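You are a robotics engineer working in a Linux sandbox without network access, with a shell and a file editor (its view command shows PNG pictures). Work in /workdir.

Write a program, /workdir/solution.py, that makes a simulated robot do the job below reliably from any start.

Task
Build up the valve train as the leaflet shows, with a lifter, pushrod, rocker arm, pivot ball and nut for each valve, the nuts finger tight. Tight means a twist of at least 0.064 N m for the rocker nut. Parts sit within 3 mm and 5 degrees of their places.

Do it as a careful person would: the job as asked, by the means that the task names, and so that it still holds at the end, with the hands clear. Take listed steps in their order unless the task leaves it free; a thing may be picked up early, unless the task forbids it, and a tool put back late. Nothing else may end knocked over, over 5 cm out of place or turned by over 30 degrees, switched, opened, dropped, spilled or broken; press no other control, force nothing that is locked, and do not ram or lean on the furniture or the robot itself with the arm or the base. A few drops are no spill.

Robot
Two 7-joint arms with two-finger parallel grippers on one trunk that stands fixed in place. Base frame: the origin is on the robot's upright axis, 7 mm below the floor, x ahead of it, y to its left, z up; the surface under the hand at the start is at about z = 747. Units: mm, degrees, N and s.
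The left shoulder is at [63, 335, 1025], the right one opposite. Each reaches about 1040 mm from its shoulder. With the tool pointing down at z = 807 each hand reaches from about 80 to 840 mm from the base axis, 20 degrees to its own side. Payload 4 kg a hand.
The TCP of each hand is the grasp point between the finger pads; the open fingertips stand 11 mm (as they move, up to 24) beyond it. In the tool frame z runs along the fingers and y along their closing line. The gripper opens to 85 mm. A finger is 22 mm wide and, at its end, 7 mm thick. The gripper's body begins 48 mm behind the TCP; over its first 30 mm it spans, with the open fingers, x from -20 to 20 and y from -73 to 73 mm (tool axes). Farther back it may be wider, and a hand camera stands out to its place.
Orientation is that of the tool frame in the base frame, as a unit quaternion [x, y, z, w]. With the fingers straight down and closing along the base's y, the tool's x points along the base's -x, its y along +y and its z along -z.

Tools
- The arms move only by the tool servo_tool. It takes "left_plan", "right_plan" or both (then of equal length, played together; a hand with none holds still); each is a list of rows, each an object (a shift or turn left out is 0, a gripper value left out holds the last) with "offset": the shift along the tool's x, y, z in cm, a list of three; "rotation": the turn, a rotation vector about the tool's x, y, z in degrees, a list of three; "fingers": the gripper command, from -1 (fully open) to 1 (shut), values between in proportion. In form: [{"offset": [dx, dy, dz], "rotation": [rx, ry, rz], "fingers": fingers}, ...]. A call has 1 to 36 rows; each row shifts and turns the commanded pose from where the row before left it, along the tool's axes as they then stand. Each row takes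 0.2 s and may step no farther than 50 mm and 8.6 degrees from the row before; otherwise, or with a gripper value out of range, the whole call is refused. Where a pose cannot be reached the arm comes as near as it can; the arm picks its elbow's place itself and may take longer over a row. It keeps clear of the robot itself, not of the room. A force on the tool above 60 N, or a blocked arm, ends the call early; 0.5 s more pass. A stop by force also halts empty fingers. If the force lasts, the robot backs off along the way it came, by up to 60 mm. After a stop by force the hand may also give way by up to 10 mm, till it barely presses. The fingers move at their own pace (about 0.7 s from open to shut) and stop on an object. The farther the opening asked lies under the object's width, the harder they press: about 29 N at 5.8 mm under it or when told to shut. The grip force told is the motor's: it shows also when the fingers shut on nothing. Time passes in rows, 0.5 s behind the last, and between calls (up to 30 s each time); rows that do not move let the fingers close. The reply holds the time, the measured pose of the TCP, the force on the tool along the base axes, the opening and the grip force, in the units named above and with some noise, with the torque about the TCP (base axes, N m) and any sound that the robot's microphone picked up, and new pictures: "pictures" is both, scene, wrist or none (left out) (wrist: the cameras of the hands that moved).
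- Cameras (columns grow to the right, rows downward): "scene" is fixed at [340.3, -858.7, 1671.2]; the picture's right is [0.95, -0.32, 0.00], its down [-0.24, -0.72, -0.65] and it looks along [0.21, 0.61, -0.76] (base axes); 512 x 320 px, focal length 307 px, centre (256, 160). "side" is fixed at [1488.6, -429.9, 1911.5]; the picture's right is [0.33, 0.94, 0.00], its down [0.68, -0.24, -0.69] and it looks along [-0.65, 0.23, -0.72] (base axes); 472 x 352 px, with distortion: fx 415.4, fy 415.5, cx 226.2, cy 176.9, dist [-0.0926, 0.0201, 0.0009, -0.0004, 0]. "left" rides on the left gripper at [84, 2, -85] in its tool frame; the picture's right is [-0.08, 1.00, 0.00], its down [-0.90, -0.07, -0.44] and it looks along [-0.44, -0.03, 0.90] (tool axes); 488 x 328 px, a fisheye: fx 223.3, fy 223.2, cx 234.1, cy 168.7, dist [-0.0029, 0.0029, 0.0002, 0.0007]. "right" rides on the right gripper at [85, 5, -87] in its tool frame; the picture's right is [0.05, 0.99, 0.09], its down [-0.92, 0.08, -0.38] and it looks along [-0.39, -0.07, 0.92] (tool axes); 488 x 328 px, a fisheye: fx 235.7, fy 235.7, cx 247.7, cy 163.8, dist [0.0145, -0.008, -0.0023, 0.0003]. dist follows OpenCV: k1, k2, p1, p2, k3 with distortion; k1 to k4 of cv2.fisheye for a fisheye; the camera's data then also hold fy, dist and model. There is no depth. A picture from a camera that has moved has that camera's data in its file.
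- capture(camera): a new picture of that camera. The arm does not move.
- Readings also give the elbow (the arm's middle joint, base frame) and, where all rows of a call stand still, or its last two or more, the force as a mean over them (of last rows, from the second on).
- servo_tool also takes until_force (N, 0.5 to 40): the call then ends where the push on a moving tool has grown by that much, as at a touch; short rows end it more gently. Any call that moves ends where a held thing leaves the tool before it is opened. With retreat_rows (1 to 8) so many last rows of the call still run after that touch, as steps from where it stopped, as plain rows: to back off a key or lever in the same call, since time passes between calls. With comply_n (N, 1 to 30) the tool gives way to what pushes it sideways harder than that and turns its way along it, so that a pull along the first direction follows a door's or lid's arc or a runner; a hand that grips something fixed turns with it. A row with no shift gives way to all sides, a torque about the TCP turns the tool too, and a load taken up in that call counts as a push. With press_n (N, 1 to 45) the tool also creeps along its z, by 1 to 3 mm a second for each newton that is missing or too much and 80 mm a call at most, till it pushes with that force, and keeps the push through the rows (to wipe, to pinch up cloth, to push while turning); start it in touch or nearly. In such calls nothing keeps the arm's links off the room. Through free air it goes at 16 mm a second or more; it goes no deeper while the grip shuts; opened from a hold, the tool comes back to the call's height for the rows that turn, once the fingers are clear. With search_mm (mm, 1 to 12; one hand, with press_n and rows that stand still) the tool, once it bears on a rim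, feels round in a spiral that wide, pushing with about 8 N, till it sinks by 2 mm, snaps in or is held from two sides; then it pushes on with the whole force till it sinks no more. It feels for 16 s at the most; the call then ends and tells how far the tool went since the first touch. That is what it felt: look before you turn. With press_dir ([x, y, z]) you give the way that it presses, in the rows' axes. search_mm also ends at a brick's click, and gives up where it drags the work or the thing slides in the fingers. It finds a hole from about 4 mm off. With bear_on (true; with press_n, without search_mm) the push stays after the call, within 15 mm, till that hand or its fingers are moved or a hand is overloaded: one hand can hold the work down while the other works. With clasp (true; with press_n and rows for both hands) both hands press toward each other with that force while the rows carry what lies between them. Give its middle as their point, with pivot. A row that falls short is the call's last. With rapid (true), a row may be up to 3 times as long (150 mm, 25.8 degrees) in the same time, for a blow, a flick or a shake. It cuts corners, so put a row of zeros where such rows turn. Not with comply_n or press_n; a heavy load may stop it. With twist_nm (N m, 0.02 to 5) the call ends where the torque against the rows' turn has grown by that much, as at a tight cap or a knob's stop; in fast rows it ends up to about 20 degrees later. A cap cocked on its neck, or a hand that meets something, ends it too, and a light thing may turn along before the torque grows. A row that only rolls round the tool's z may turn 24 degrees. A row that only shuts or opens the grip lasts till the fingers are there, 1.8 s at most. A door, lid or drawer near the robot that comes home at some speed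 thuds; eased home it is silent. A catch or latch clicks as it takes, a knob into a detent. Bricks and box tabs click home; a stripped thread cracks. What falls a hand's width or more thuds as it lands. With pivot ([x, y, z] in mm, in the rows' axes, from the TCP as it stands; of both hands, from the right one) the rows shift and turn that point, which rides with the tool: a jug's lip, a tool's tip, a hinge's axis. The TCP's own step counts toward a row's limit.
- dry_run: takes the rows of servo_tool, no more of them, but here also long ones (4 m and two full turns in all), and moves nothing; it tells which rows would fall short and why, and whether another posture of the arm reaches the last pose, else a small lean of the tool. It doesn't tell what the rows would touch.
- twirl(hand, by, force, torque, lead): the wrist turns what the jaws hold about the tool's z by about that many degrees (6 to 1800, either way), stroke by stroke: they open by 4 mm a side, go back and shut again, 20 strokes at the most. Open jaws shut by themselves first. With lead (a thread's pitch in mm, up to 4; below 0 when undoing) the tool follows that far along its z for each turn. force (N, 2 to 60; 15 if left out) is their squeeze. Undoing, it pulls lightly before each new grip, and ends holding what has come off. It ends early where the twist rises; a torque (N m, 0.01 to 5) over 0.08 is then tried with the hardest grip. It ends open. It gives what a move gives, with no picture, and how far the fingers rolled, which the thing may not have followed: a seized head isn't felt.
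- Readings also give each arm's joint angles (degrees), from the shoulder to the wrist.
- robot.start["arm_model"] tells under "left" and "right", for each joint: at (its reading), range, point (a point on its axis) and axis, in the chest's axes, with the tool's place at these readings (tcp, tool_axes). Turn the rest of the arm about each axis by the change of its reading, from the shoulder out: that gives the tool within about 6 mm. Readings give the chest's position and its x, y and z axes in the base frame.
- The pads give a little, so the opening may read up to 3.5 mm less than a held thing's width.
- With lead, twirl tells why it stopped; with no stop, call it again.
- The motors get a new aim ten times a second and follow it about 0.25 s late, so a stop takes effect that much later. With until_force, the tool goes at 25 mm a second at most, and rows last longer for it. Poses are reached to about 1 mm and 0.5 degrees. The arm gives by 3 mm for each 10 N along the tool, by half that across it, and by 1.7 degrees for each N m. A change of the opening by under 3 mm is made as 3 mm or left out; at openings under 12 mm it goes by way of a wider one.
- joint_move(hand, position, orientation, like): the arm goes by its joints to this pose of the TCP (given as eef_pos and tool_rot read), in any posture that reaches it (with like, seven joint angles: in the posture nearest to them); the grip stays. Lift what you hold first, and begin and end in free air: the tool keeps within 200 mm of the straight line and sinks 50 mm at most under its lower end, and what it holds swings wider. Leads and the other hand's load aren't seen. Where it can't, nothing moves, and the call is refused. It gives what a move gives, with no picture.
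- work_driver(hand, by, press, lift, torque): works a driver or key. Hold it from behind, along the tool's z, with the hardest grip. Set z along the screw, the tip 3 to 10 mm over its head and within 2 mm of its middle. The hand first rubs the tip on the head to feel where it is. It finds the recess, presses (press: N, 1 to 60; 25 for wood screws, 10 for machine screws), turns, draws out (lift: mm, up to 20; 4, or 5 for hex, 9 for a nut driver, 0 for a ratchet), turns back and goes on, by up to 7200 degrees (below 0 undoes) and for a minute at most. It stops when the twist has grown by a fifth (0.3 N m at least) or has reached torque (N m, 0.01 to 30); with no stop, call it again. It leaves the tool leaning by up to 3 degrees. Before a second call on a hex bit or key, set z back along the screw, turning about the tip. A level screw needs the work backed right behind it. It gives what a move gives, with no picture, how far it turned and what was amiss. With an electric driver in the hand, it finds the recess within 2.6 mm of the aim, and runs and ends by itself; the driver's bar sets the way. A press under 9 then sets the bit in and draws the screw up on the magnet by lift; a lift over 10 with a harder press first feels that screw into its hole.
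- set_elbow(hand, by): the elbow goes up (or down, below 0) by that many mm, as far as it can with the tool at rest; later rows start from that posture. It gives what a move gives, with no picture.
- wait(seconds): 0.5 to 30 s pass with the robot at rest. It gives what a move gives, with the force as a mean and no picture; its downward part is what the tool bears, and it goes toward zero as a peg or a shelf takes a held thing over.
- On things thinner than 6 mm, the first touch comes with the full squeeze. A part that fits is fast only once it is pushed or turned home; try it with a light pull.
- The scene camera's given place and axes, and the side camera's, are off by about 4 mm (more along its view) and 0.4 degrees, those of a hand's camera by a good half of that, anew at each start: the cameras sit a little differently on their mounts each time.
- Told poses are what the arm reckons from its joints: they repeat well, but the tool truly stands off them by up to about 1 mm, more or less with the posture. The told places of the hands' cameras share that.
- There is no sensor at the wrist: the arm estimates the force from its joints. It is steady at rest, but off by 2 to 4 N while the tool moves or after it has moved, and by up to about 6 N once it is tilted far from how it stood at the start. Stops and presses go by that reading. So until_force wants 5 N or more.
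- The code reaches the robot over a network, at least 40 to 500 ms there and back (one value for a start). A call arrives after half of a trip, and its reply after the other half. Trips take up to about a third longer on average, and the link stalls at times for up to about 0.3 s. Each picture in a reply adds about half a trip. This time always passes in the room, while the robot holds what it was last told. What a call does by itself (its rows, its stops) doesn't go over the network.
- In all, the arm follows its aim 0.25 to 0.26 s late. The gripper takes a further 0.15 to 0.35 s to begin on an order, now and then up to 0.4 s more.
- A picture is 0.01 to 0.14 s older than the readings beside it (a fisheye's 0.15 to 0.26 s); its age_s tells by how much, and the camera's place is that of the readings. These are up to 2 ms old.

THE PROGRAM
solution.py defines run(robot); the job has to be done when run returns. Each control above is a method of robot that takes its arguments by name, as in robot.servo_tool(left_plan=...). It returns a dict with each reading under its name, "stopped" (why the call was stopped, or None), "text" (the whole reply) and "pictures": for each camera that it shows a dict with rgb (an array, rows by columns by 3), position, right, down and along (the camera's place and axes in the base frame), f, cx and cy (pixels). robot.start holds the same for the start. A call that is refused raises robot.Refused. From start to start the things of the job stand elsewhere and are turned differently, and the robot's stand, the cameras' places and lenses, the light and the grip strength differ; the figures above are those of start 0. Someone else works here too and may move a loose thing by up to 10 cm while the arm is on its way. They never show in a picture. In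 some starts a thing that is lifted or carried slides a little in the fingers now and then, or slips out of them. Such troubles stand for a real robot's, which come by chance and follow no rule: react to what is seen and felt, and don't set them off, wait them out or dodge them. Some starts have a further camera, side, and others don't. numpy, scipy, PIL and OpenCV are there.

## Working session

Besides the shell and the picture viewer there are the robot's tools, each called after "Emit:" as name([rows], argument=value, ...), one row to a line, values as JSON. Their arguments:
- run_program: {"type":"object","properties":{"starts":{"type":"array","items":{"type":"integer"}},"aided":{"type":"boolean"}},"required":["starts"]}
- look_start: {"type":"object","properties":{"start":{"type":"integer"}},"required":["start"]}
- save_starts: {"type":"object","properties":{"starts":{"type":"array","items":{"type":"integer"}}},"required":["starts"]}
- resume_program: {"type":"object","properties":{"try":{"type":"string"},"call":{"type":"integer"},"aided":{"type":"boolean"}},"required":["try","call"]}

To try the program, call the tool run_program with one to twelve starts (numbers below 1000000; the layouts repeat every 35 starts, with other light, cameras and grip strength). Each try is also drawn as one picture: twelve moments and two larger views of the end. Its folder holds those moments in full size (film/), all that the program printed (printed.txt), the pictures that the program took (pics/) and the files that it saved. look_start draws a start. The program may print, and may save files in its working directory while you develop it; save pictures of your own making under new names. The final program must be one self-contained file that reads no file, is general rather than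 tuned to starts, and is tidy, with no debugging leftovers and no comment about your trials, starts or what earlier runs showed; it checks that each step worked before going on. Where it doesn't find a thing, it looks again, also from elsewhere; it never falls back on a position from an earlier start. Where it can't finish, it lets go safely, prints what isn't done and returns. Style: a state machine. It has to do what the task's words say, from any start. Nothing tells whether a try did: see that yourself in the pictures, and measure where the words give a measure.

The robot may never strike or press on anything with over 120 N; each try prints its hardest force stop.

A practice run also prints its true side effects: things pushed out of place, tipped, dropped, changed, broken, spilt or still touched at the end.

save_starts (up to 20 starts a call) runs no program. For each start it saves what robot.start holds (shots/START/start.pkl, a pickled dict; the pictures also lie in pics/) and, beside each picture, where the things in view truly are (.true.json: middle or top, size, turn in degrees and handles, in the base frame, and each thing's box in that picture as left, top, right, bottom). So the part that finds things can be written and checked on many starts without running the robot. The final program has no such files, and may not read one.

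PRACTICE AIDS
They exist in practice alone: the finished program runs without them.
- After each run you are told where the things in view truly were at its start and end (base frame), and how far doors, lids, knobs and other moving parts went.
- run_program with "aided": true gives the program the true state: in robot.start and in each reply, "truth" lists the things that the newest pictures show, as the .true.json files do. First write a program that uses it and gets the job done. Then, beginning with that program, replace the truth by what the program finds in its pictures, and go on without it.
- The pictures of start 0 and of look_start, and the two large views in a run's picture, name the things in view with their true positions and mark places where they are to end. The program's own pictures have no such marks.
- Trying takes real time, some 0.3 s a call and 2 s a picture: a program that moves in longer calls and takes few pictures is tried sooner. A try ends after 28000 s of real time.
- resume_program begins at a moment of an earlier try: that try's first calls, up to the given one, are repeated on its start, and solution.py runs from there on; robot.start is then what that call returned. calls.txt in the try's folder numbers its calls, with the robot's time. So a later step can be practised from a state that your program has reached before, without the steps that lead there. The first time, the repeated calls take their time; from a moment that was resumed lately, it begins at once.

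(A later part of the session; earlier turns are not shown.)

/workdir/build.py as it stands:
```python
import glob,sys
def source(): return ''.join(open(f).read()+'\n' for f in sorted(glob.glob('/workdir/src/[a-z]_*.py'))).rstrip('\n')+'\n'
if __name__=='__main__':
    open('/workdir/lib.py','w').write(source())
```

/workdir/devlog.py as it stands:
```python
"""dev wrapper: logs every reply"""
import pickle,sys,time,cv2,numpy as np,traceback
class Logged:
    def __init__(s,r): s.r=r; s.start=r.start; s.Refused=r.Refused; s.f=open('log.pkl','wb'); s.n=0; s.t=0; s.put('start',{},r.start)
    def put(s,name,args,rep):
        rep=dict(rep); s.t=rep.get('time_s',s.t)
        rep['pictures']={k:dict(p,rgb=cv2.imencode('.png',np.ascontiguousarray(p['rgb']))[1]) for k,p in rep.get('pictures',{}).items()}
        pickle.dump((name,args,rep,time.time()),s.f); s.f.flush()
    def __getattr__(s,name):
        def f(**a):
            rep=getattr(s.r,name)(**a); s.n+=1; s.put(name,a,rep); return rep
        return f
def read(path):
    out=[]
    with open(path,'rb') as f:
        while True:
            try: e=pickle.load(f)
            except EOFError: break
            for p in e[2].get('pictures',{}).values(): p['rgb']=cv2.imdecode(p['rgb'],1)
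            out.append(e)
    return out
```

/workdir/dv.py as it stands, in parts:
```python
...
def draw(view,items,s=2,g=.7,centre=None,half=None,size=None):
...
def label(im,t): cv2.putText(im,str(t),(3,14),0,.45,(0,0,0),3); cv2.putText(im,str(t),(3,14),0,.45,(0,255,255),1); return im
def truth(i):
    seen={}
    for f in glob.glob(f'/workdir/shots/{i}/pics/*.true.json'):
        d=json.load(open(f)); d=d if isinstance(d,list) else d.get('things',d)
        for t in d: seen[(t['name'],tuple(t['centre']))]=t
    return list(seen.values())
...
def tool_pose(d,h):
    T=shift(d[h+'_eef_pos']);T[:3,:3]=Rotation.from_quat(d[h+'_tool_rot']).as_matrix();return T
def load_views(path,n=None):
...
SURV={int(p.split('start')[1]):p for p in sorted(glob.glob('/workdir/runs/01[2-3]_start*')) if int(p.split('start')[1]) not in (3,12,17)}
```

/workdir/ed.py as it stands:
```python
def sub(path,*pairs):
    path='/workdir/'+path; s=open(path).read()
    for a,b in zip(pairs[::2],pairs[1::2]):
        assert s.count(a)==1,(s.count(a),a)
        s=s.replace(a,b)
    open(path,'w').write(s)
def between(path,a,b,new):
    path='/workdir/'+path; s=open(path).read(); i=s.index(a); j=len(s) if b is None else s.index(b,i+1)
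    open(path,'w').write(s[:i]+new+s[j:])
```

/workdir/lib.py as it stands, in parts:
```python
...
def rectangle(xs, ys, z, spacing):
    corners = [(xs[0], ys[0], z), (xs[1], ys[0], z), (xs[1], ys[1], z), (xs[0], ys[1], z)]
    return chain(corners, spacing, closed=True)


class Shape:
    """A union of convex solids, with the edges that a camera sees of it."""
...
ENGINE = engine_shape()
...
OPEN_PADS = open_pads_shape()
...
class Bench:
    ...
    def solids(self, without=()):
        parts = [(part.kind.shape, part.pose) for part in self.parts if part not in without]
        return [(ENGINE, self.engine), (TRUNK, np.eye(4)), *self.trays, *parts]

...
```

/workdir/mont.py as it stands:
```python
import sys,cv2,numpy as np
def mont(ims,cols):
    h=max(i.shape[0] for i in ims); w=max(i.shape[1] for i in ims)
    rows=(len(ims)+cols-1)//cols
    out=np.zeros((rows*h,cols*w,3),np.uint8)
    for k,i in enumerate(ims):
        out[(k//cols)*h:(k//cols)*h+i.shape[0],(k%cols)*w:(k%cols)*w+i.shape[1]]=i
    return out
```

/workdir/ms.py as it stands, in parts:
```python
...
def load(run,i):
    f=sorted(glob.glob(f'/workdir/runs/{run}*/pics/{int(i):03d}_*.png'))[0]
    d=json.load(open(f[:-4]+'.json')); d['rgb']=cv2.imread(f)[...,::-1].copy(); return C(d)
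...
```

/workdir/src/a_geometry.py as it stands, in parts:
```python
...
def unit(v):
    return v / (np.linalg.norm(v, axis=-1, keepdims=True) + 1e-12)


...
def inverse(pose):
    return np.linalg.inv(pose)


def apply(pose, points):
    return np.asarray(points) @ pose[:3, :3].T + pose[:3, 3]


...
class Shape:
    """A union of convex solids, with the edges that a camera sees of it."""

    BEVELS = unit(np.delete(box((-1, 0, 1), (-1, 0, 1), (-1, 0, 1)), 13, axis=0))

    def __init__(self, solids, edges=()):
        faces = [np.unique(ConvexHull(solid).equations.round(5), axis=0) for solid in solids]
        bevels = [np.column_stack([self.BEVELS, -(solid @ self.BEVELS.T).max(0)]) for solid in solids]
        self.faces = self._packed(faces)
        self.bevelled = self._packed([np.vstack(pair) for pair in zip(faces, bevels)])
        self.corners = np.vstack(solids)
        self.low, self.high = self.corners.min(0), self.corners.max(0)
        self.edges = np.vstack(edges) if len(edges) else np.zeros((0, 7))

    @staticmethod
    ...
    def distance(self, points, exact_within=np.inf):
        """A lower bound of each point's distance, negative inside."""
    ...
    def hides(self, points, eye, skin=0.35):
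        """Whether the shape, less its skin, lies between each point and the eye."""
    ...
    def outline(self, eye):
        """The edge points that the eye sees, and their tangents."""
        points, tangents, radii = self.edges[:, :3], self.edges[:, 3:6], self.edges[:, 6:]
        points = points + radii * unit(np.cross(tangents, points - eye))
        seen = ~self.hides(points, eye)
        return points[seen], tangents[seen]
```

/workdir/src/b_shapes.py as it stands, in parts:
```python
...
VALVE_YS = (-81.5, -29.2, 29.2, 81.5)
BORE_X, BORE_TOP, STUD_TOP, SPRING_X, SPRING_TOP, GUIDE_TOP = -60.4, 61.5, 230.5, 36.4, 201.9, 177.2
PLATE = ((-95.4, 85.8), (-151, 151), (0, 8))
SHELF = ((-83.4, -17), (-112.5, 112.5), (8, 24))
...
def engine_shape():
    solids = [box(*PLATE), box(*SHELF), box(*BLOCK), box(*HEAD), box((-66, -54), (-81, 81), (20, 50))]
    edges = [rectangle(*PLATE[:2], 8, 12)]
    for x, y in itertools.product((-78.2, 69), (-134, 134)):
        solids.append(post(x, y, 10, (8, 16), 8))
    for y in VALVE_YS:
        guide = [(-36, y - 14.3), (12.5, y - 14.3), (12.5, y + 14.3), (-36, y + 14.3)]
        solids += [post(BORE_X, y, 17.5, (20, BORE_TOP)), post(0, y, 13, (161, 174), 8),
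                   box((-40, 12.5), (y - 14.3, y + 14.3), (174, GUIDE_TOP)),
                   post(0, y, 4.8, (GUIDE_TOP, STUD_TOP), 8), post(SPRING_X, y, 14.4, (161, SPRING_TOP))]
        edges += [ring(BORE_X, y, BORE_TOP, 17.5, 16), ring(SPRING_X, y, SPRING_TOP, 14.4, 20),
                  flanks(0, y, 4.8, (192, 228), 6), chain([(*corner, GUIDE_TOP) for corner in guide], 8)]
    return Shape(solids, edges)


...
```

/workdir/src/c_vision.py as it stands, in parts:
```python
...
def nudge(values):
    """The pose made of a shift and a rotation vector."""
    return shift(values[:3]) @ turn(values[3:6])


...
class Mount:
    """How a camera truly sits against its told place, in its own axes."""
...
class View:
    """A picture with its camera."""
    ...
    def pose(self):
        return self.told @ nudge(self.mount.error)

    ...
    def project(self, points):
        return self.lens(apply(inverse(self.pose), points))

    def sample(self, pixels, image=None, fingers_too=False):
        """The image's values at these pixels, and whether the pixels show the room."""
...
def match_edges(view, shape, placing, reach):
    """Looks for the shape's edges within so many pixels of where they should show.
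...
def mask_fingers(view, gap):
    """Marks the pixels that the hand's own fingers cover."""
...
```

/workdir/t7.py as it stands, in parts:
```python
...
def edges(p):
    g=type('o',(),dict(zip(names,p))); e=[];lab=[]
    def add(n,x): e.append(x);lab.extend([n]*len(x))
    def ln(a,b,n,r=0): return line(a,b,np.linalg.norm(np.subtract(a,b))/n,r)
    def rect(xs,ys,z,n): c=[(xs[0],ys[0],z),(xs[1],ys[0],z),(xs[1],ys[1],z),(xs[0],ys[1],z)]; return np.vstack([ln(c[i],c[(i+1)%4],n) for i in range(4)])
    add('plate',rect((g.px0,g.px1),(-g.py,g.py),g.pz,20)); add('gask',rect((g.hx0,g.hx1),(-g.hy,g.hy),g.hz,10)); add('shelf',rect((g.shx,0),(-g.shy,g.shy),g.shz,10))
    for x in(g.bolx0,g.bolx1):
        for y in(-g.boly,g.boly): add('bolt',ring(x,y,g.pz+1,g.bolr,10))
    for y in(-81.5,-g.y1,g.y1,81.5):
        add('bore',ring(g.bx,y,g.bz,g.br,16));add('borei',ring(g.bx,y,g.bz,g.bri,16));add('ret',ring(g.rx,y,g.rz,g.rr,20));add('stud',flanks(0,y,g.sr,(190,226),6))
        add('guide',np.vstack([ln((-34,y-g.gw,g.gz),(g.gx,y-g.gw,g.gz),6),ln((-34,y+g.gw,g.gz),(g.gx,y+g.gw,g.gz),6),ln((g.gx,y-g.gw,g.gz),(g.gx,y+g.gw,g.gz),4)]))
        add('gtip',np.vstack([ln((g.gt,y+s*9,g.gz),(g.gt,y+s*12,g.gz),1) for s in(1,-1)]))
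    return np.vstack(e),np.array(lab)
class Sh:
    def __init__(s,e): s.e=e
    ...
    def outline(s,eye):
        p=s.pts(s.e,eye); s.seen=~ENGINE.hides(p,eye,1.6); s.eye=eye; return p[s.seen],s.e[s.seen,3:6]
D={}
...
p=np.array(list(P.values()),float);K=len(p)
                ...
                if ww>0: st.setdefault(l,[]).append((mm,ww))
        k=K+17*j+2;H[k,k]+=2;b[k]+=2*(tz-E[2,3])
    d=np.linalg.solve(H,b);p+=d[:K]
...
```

View /workdir/v/a.png

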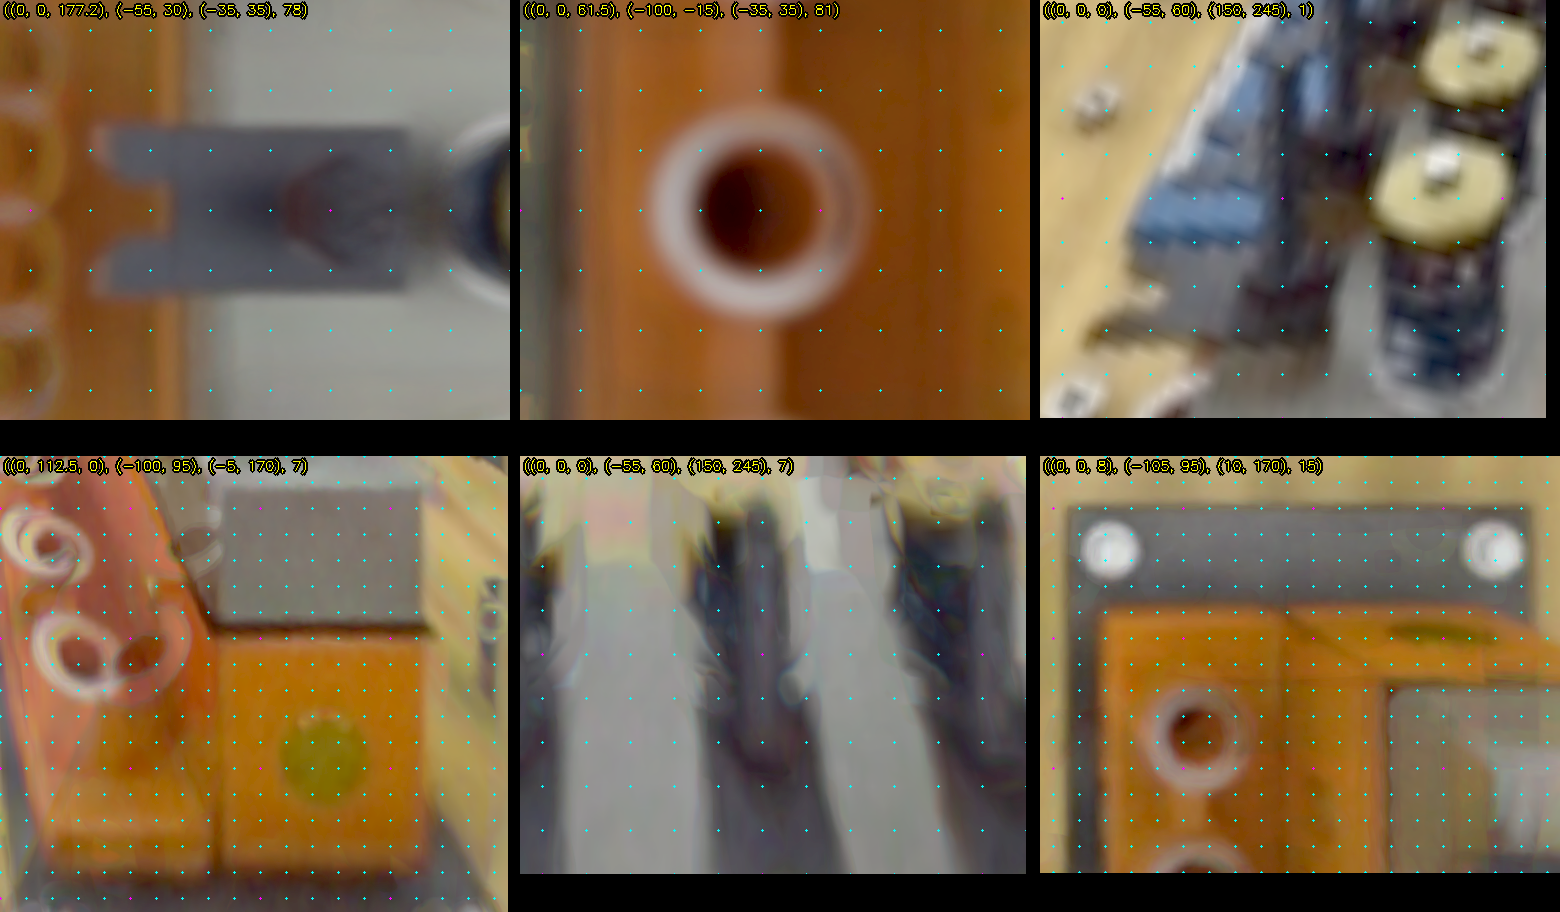

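```bash
cd /workdir && python - <<'E'
from ed import *
sub('src/a_geometry.py','''    """A union of convex solids, with the edges that a camera sees of it."""
''','''    """A union of convex solids. A camera sees its edges, and its rims where they bound its outline."""
''','def __init__(self, solids, edges=()):','def __init__(self, solids, edges=(), rims=()):',
'''        self.edges = np.vstack(edges) if len(edges) else np.zeros((0, 7))
''','''        self.edges = np.vstack([np.zeros((0, 7)), *edges, *rims])
        self.is_rim = np.arange(len(self.edges)) >= sum(map(len, edges))
''','''        seen = ~self.hides(points, eye)
''','''        seen = ~self.hides(points, eye)
        rims = seen & self.is_rim
        seen[rims] = self.distance(points[rims] + 2 * unit(points[rims] - eye)) > -0.1
''')
sub('t7.py',"rect((g.px0,g.px1),(-g.py,g.py),g.pz,20))","np.vstack([rect((g.px0,g.px1),(-g.py,g.py),g.pz-z,20) for z in(0,8)]))",
"s.seen=~ENGINE.hides(p,eye,1.6);","s.seen=~ENGINE.hides(p,eye,1.6); q=p[:160]; lo,hi=q.min(0),q.max(0); side=np.tile(np.repeat([eye[1]<lo[1],eye[0]>hi[0],eye[1]>hi[1],eye[0]<lo[0]],20),2); s.seen[:160]&=side==(np.arange(160)>=80);",
"        k=K+17*j+2;","""            o=5+6*(v.side=='right'); f=lambda e:inverse(v.told@nudge(e))@v.tool; A=f(x0[o:o+6]); m,w,T=match_edges(v,OPEN_PADS,A,3)
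            J=T@np.array([(f(x0[o:o+6]+1e-3*d)-A)[:3].ravel()/1e-3 for d in np.eye(6)]).T; tr=.3*w/(1+(m/1.2)**2)**2; ii=K+17*j+o+np.arange(6); H[np.ix_(ii,ii)]+=J.T@(J*tr[:,None]); b[ii]+=J.T@(tr*m)
        k=K+17*j+2;""")
E
python t7.py | cut -c1-700; cat > t9.py <<'E'
from dv import *
CAL=pickle.load(open('calib2.pkl','rb'));ims=[]
for s in (0,2,34,16):
    L,M,V=load_views(SURV[s]); E,er=CAL[s]
    for h in M: M[h].error=er[h]
    for i,y0 in((11,160),(3,-440)):
        k=1.4;G=np.array([130,y0+280,10.])-np.arange(0,280,1/k)[None,:,None]*Y-np.arange(0,320,1/k)[:,None,None]*X
        im=V[i].sample(V[i].project(apply(E,G)))[0][...,::-1]; im=(255*(im/255)**.7).astype(np.uint8).copy()
        for a in range(0,320,20):
            for b in range(0,320,20): cv2.circle(im,(round(a*k),round(b*k)),0,(255,255,255),-1)
        ims.append(im)
cv2.imwrite('v/a.png',mont(ims,4))
E
python t9.py
```

```text
{'px0': -94.85, 'px1': 85.66, 'py': 150.57, 'pz': 7.04, 'bx': -60.43, 'bz': 60.96, 'br': 17.53, 'bri': 10.79, 'rx': 36.5, 'rz': 201.48, 'rr': 14.38, 'gw': 14.34, 'gx': 12.6, 'gz': 176.84, 'sr': 4.77, 'y1': 29.2, 'bolx0': -78.29, 'bolx1': 68.99, 'boly': 134.03, 'bolr': 10.19, 'hx0': -19.02, 'hx1': 68.21, 'hy': 114.05, 'hz': 101.25, 'gt': -40.1, 'shx': -83.44, 'shy': 113.2, 'shz': 24.15}
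plate 9994 w 0.86 mad 0.22
gask 3106 w 0.83 mad 0.18
shelf 3957 w 0.79 mad 0.34
bolt 4259 w 0.92 mad 0.20
bore 10761 w 0.82 mad 0.27
borei 10857 w 0.90 mad 0.29
ret 9374 w 0.85 mad 0.41
stud 5421 w 0.69 mad 0.33
guide 8600 w 0.76 mad 0.36
gtip 1282 w 0.70 mad 0.43
0 dz -0.6 0.9878 [-0.03 -0.01  0.02] [-0.02  0.01 -0.01]
1 dz 0.3 0.9728 [-0.03 -0.01 -0.04] [-0.02  0.    0.16]
2 dz -0.4 0.9333 [-0.05 -0.02  0.16] [-0.01  0.01 -0.05]
6 dz 1.2 1.0477 [ 0.02  0.01 -0.05] [-0.05 -0.01  0.08]
7 dz -0.0 1.0529 [-0.06 -0.02  0.13] [-0.02  0.01  0.01]
8 dz -0.5 1.0178 [-0.07 -0.01  0.06] [ 0.   -0.01 -0.02]
13 dz -0.0 1.0351 [-0.    0.02  0.1 ] [ 0.01 -0.02  0.01]
16 dz -0.1 1.0205 [ 0.08 -0.04 -0.29] [-0.05 -0.01  0.41]
21 dz 0.0 1.0008 [ 0.07 -0.03 -0.21] [-0.01 -0.04  0.16]
25 dz 0.1 0.9737 [-0.02 -0.   -0.04] [-0.05 -0.01  0.1 ]
30 dz 0.0 0.9813 [-0.01 -0.04 -0.09] [-0.02 -0.02  0.13]
34 dz -0.1 1.0729 [ 0.    0.   -0.01] [-0.02  0.01  0.15]
[-0.01 -0.01  0.04] [0.03 0.02 0.14]
```

View /workdir/v/a.png

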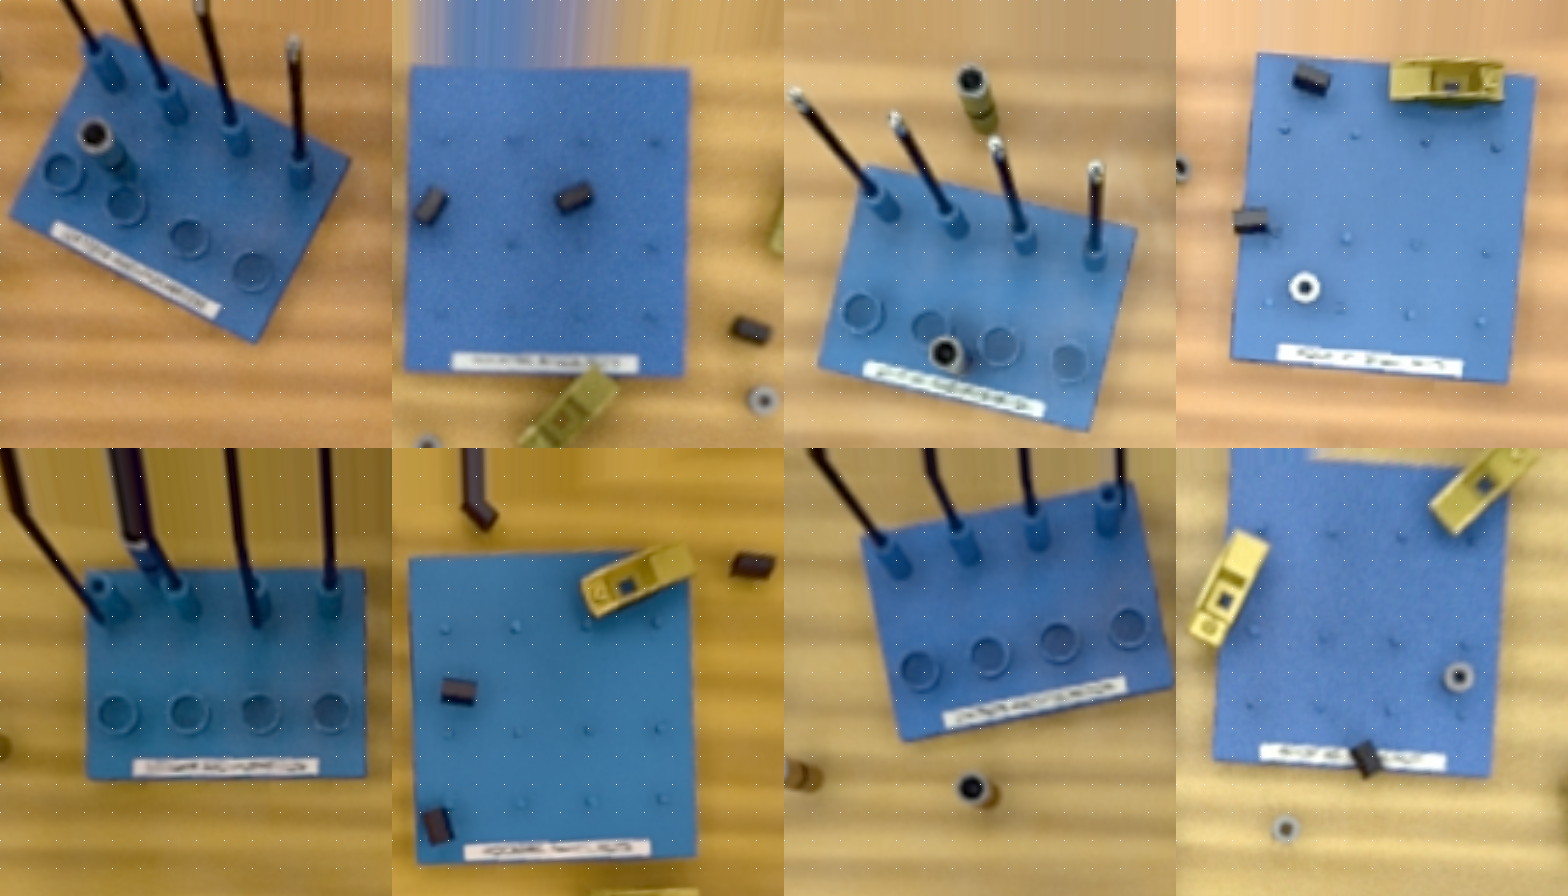

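```bash
cd /workdir && python - <<'E'
from ed import *
sub('src/b_shapes.py','-60.4, 61.5, 230.5, 36.4, 201.9, 177.2','-60.4, 61.0, 231.5, 36.5, 201.5, 176.8','((-95.4, 85.8), (-151, 151), (0, 8))','((-94.8, 85.6), (-150.4, 150.4), (0, 8))',
'    edges = [rectangle(*PLATE[:2], 8, 12)]\n','    edges = [rectangle((-19, 68.2), (-114, 114), 101.2, 14)]\n','''GUIDE_TOP) for corner in guide], 8)]
    return Shape(solids, edges)''','''GUIDE_TOP) for corner in guide], 8)]
    return Shape(solids, edges, [rectangle(*PLATE[:2], z, 10) for z in PLATE[2]])''')
E
cat > t10.py <<'E'
from dv import *
E,er=pickle.load(open('calib2.pkl','rb'))[0]
T=truth(0)+[dict(name='nut',centre=[523,-597,755])]
C=[]
for run in('004','005','006'):
    last={}
    for i,r in enumerate(pickle.load(open(glob.glob(f'runs/{run}*/log.pkl')[0],'rb'))):
        last.update(r)
        for h,p in r.get('pictures',{}).items():
            if h in er:
                v=View(p,Mount(er[h]),tool_pose(last,h)); mask_fingers(v,round(last[h+'_finger_gap']))
                for t in (r.get('truth') or T[:-1])+T[-1:]:
                    c=np.array(t['centre'],float); d=np.linalg.norm(c-v.pose[:3,3])
                    if d<200 and v.sample(v.project(c[None]))[1][0]: C.append((t['name'][:3],d,v,c,run,i))
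ims=[]
for n,half in(('pre',44),('piv',16),('nut',22),('hyd',32)):
    L=sorted([c for c in C if c[0]==n],key=lambda c:c[1])[:6]
    row=[label(draw(v,[],centre=c,half=int(half*230/d),size=250),(run,i,int(d))) for _,d,v,c,run,i in L]
    ims+=row+[np.zeros((250,250,3),np.uint8)]*(6-len(row))
cv2.imwrite('v/a.png',mont(ims,6))
E
python t10.py
```

```text
(no output)
```

View /workdir/v/a.png

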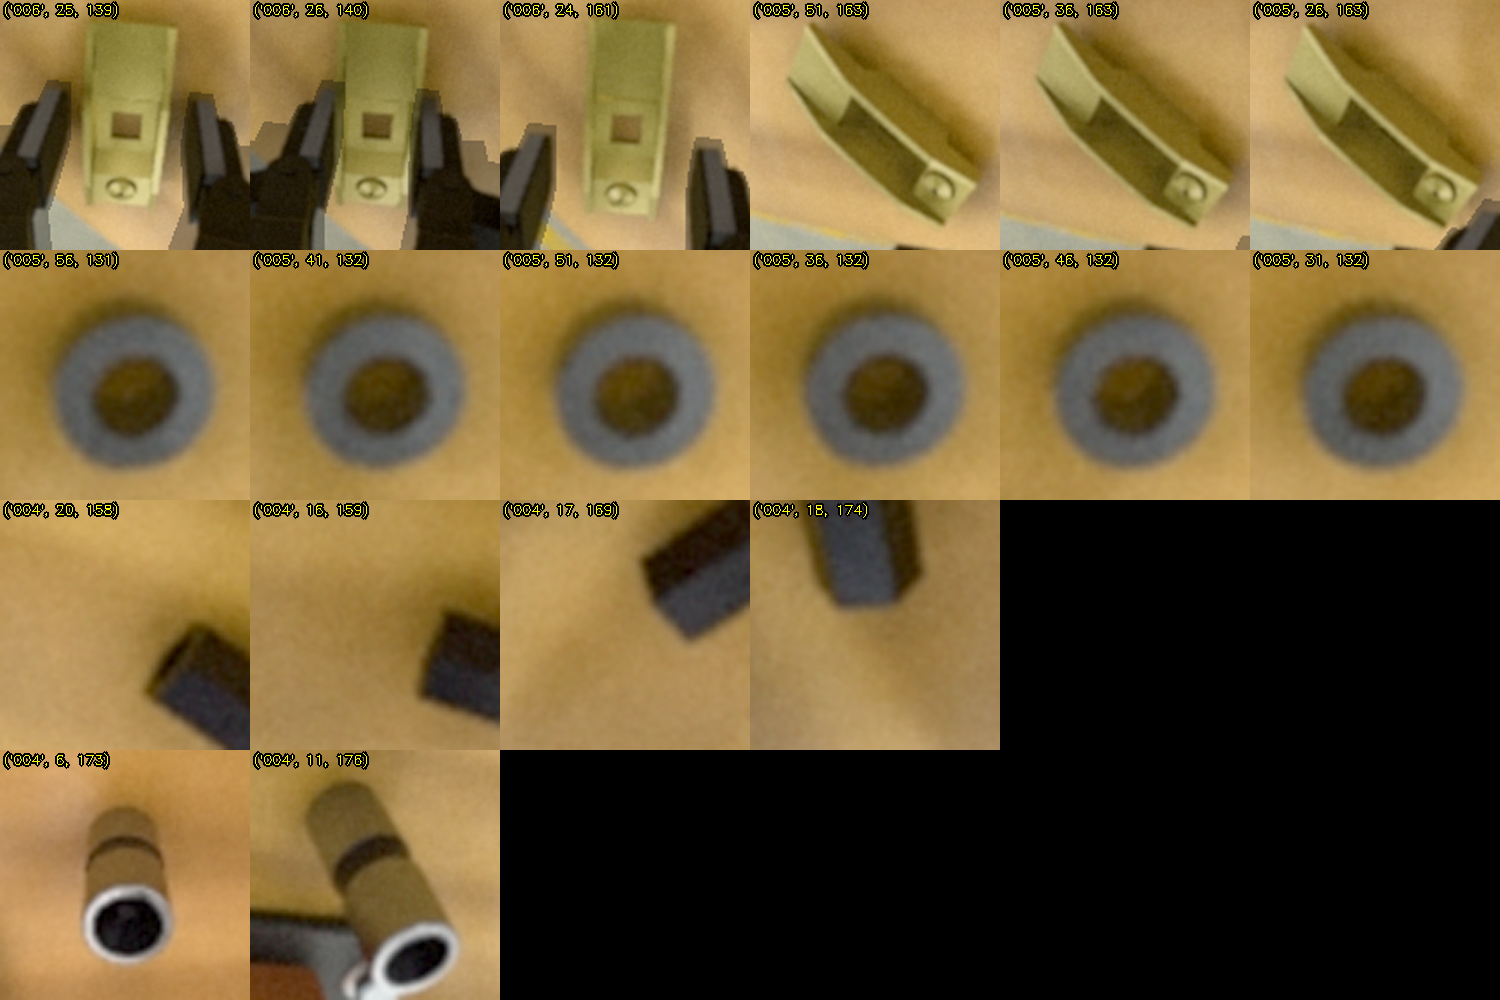

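```bash
cd /workdir && ls && wc -l src/*.py && cat build.py dv.py devlog.py ed.py
```

```text
__pycache__
build.py
calib.pkl
calib2.pkl
coarse.pkl
crop.py
devlog.py
dv.py
ed.py
k1.py
layouts.txt
lib.py
m1.py
m2.py
m3.py
m4.py
m5.py
m6.py
mont.py
ms.py
pics
runs
shots
show.py
solution.py
src
start0
t1.py
t10.py
t2.py
t3.py
t4.py
t5.py
t6.py
t7.py
t8.py
t9.py
up.py
v
xp.py
  180 src/a_geometry.py
   98 src/b_shapes.py
  189 src/c_vision.py
  159 src/d_arm.py
  119 src/e_bench.py
  745 total
import glob,sys
def source(): return ''.join(open(f).read()+'\n' for f in sorted(glob.glob('/workdir/src/[a-z]_*.py'))).rstrip('\n')+'\n'
if __name__=='__main__':
    open('/workdir/lib.py','w').write(source())
"""dev helpers"""
import pickle,glob,json,time,sys,os
import build; open('/workdir/lib.py','w').write(build.source())
from lib import *
from mont import mont
np.set_printoptions(precision=2,suppress=True,linewidth=190)
def start(i): return pickle.load(open(f'/workdir/shots/{i}/start.pkl','rb'))
def draw(view,items,s=2,g=.7,centre=None,half=None,size=None):
    im=view.rgb[...,::-1]; o=np.zeros(2)
    im=im*(0.6+0.4*view.clear[...,None]).astype(np.float32)
    if centre is not None:
        c=np.round(view.project(np.array(centre,float))); o=c-half; s=size/(2*half)
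        im=cv2.warpAffine(im,np.array([[1,0,-o[0]],[0,1,-o[1]]]),(2*half,2*half))
    im=cv2.resize(im,None,fx=s,fy=s,interpolation=cv2.INTER_CUBIC); im=(255*(np.clip(im,0,255)/255.)**g).astype(np.uint8).copy()
    for k,it in enumerate(items):
        shape,pose=it[:2]; col=it[2] if len(it)>2 else (0,255,0)
        p=shape.outline(apply(inverse(pose),view.pose[:3,3]))[0] if hasattr(shape,'outline') else shape
        for uv in view.project(apply(pose,p)):
            q=(uv-o+.5)*s-.5
            if np.abs(q).max()<1e4: cv2.circle(im,(int(round(q[0])),int(round(q[1]))),1,col,-1)
    return im
def label(im,t): cv2.putText(im,str(t),(3,14),0,.45,(0,0,0),3); cv2.putText(im,str(t),(3,14),0,.45,(0,255,255),1); return im
def truth(i):
    seen={}
    for f in glob.glob(f'/workdir/shots/{i}/pics/*.true.json'):
        d=json.load(open(f)); d=d if isinstance(d,list) else d.get('things',d)
        for t in d: seen[(t['name'],tuple(t['centre']))]=t
    return list(seen.values())
import devlog
def tool_pose(d,h):
    T=shift(d[h+'_eef_pos']);T[:3,:3]=Rotation.from_quat(d[h+'_tool_rot']).as_matrix();return T
def load_views(path,n=None):
    L=devlog.read(path+'/log.pkl'); M={h:Mount() for h in('left','right')}; V=[]; last={}
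    for i,(name,a,r,_) in enumerate(L):
        last.update(r)
        for h,p in r.get('pictures',{}).items():
            if h in M and (n is None or len(V)<n):
                v=View(p,M[h],tool_pose(last,h)); v.side=h; v.call=i; v.gap=last[h+'_finger_gap']
                if i==0: M[h].error=spot_pads([v])
                mask_fingers(v,round(v.gap)); V.append(v)
    return L,M,V
SURV={int(p.split('start')[1]):p for p in sorted(glob.glob('/workdir/runs/01[2-3]_start*')) if int(p.split('start')[1]) not in (3,12,17)}
"""dev wrapper: logs every reply"""
import pickle,sys,time,cv2,numpy as np,traceback
class Logged:
    def __init__(s,r): s.r=r; s.start=r.start; s.Refused=r.Refused; s.f=open('log.pkl','wb'); s.n=0; s.t=0; s.put('start',{},r.start)
    def put(s,name,args,rep):
        rep=dict(rep); s.t=rep.get('time_s',s.t)
        rep['pictures']={k:dict(p,rgb=cv2.imencode('.png',np.ascontiguousarray(p['rgb']))[1]) for k,p in rep.get('pictures',{}).items()}
        pickle.dump((name,args,rep,time.time()),s.f); s.f.flush()
    def __getattr__(s,name):
        def f(**a):
            rep=getattr(s.r,name)(**a); s.n+=1; s.put(name,a,rep); return rep
        return f
def read(path):
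    out=[]
    with open(path,'rb') as f:
        while True:
            try: e=pickle.load(f)
            except EOFError: break
            for p in e[2].get('pictures',{}).values(): p['rgb']=cv2.imdecode(p['rgb'],1)
            out.append(e)
    return out
def sub(path,*pairs):
    path='/workdir/'+path; s=open(path).read()
    for a,b in zip(pairs[::2],pairs[1::2]):
        assert s.count(a)==1,(s.count(a),a)
        s=s.replace(a,b)
    open(path,'w').write(s)
def between(path,a,b,new):
    path='/workdir/'+path; s=open(path).read(); i=s.index(a); j=len(s) if b is None else s.index(b,i+1)
    open(path,'w').write(s[:i]+new+s[j:])
```

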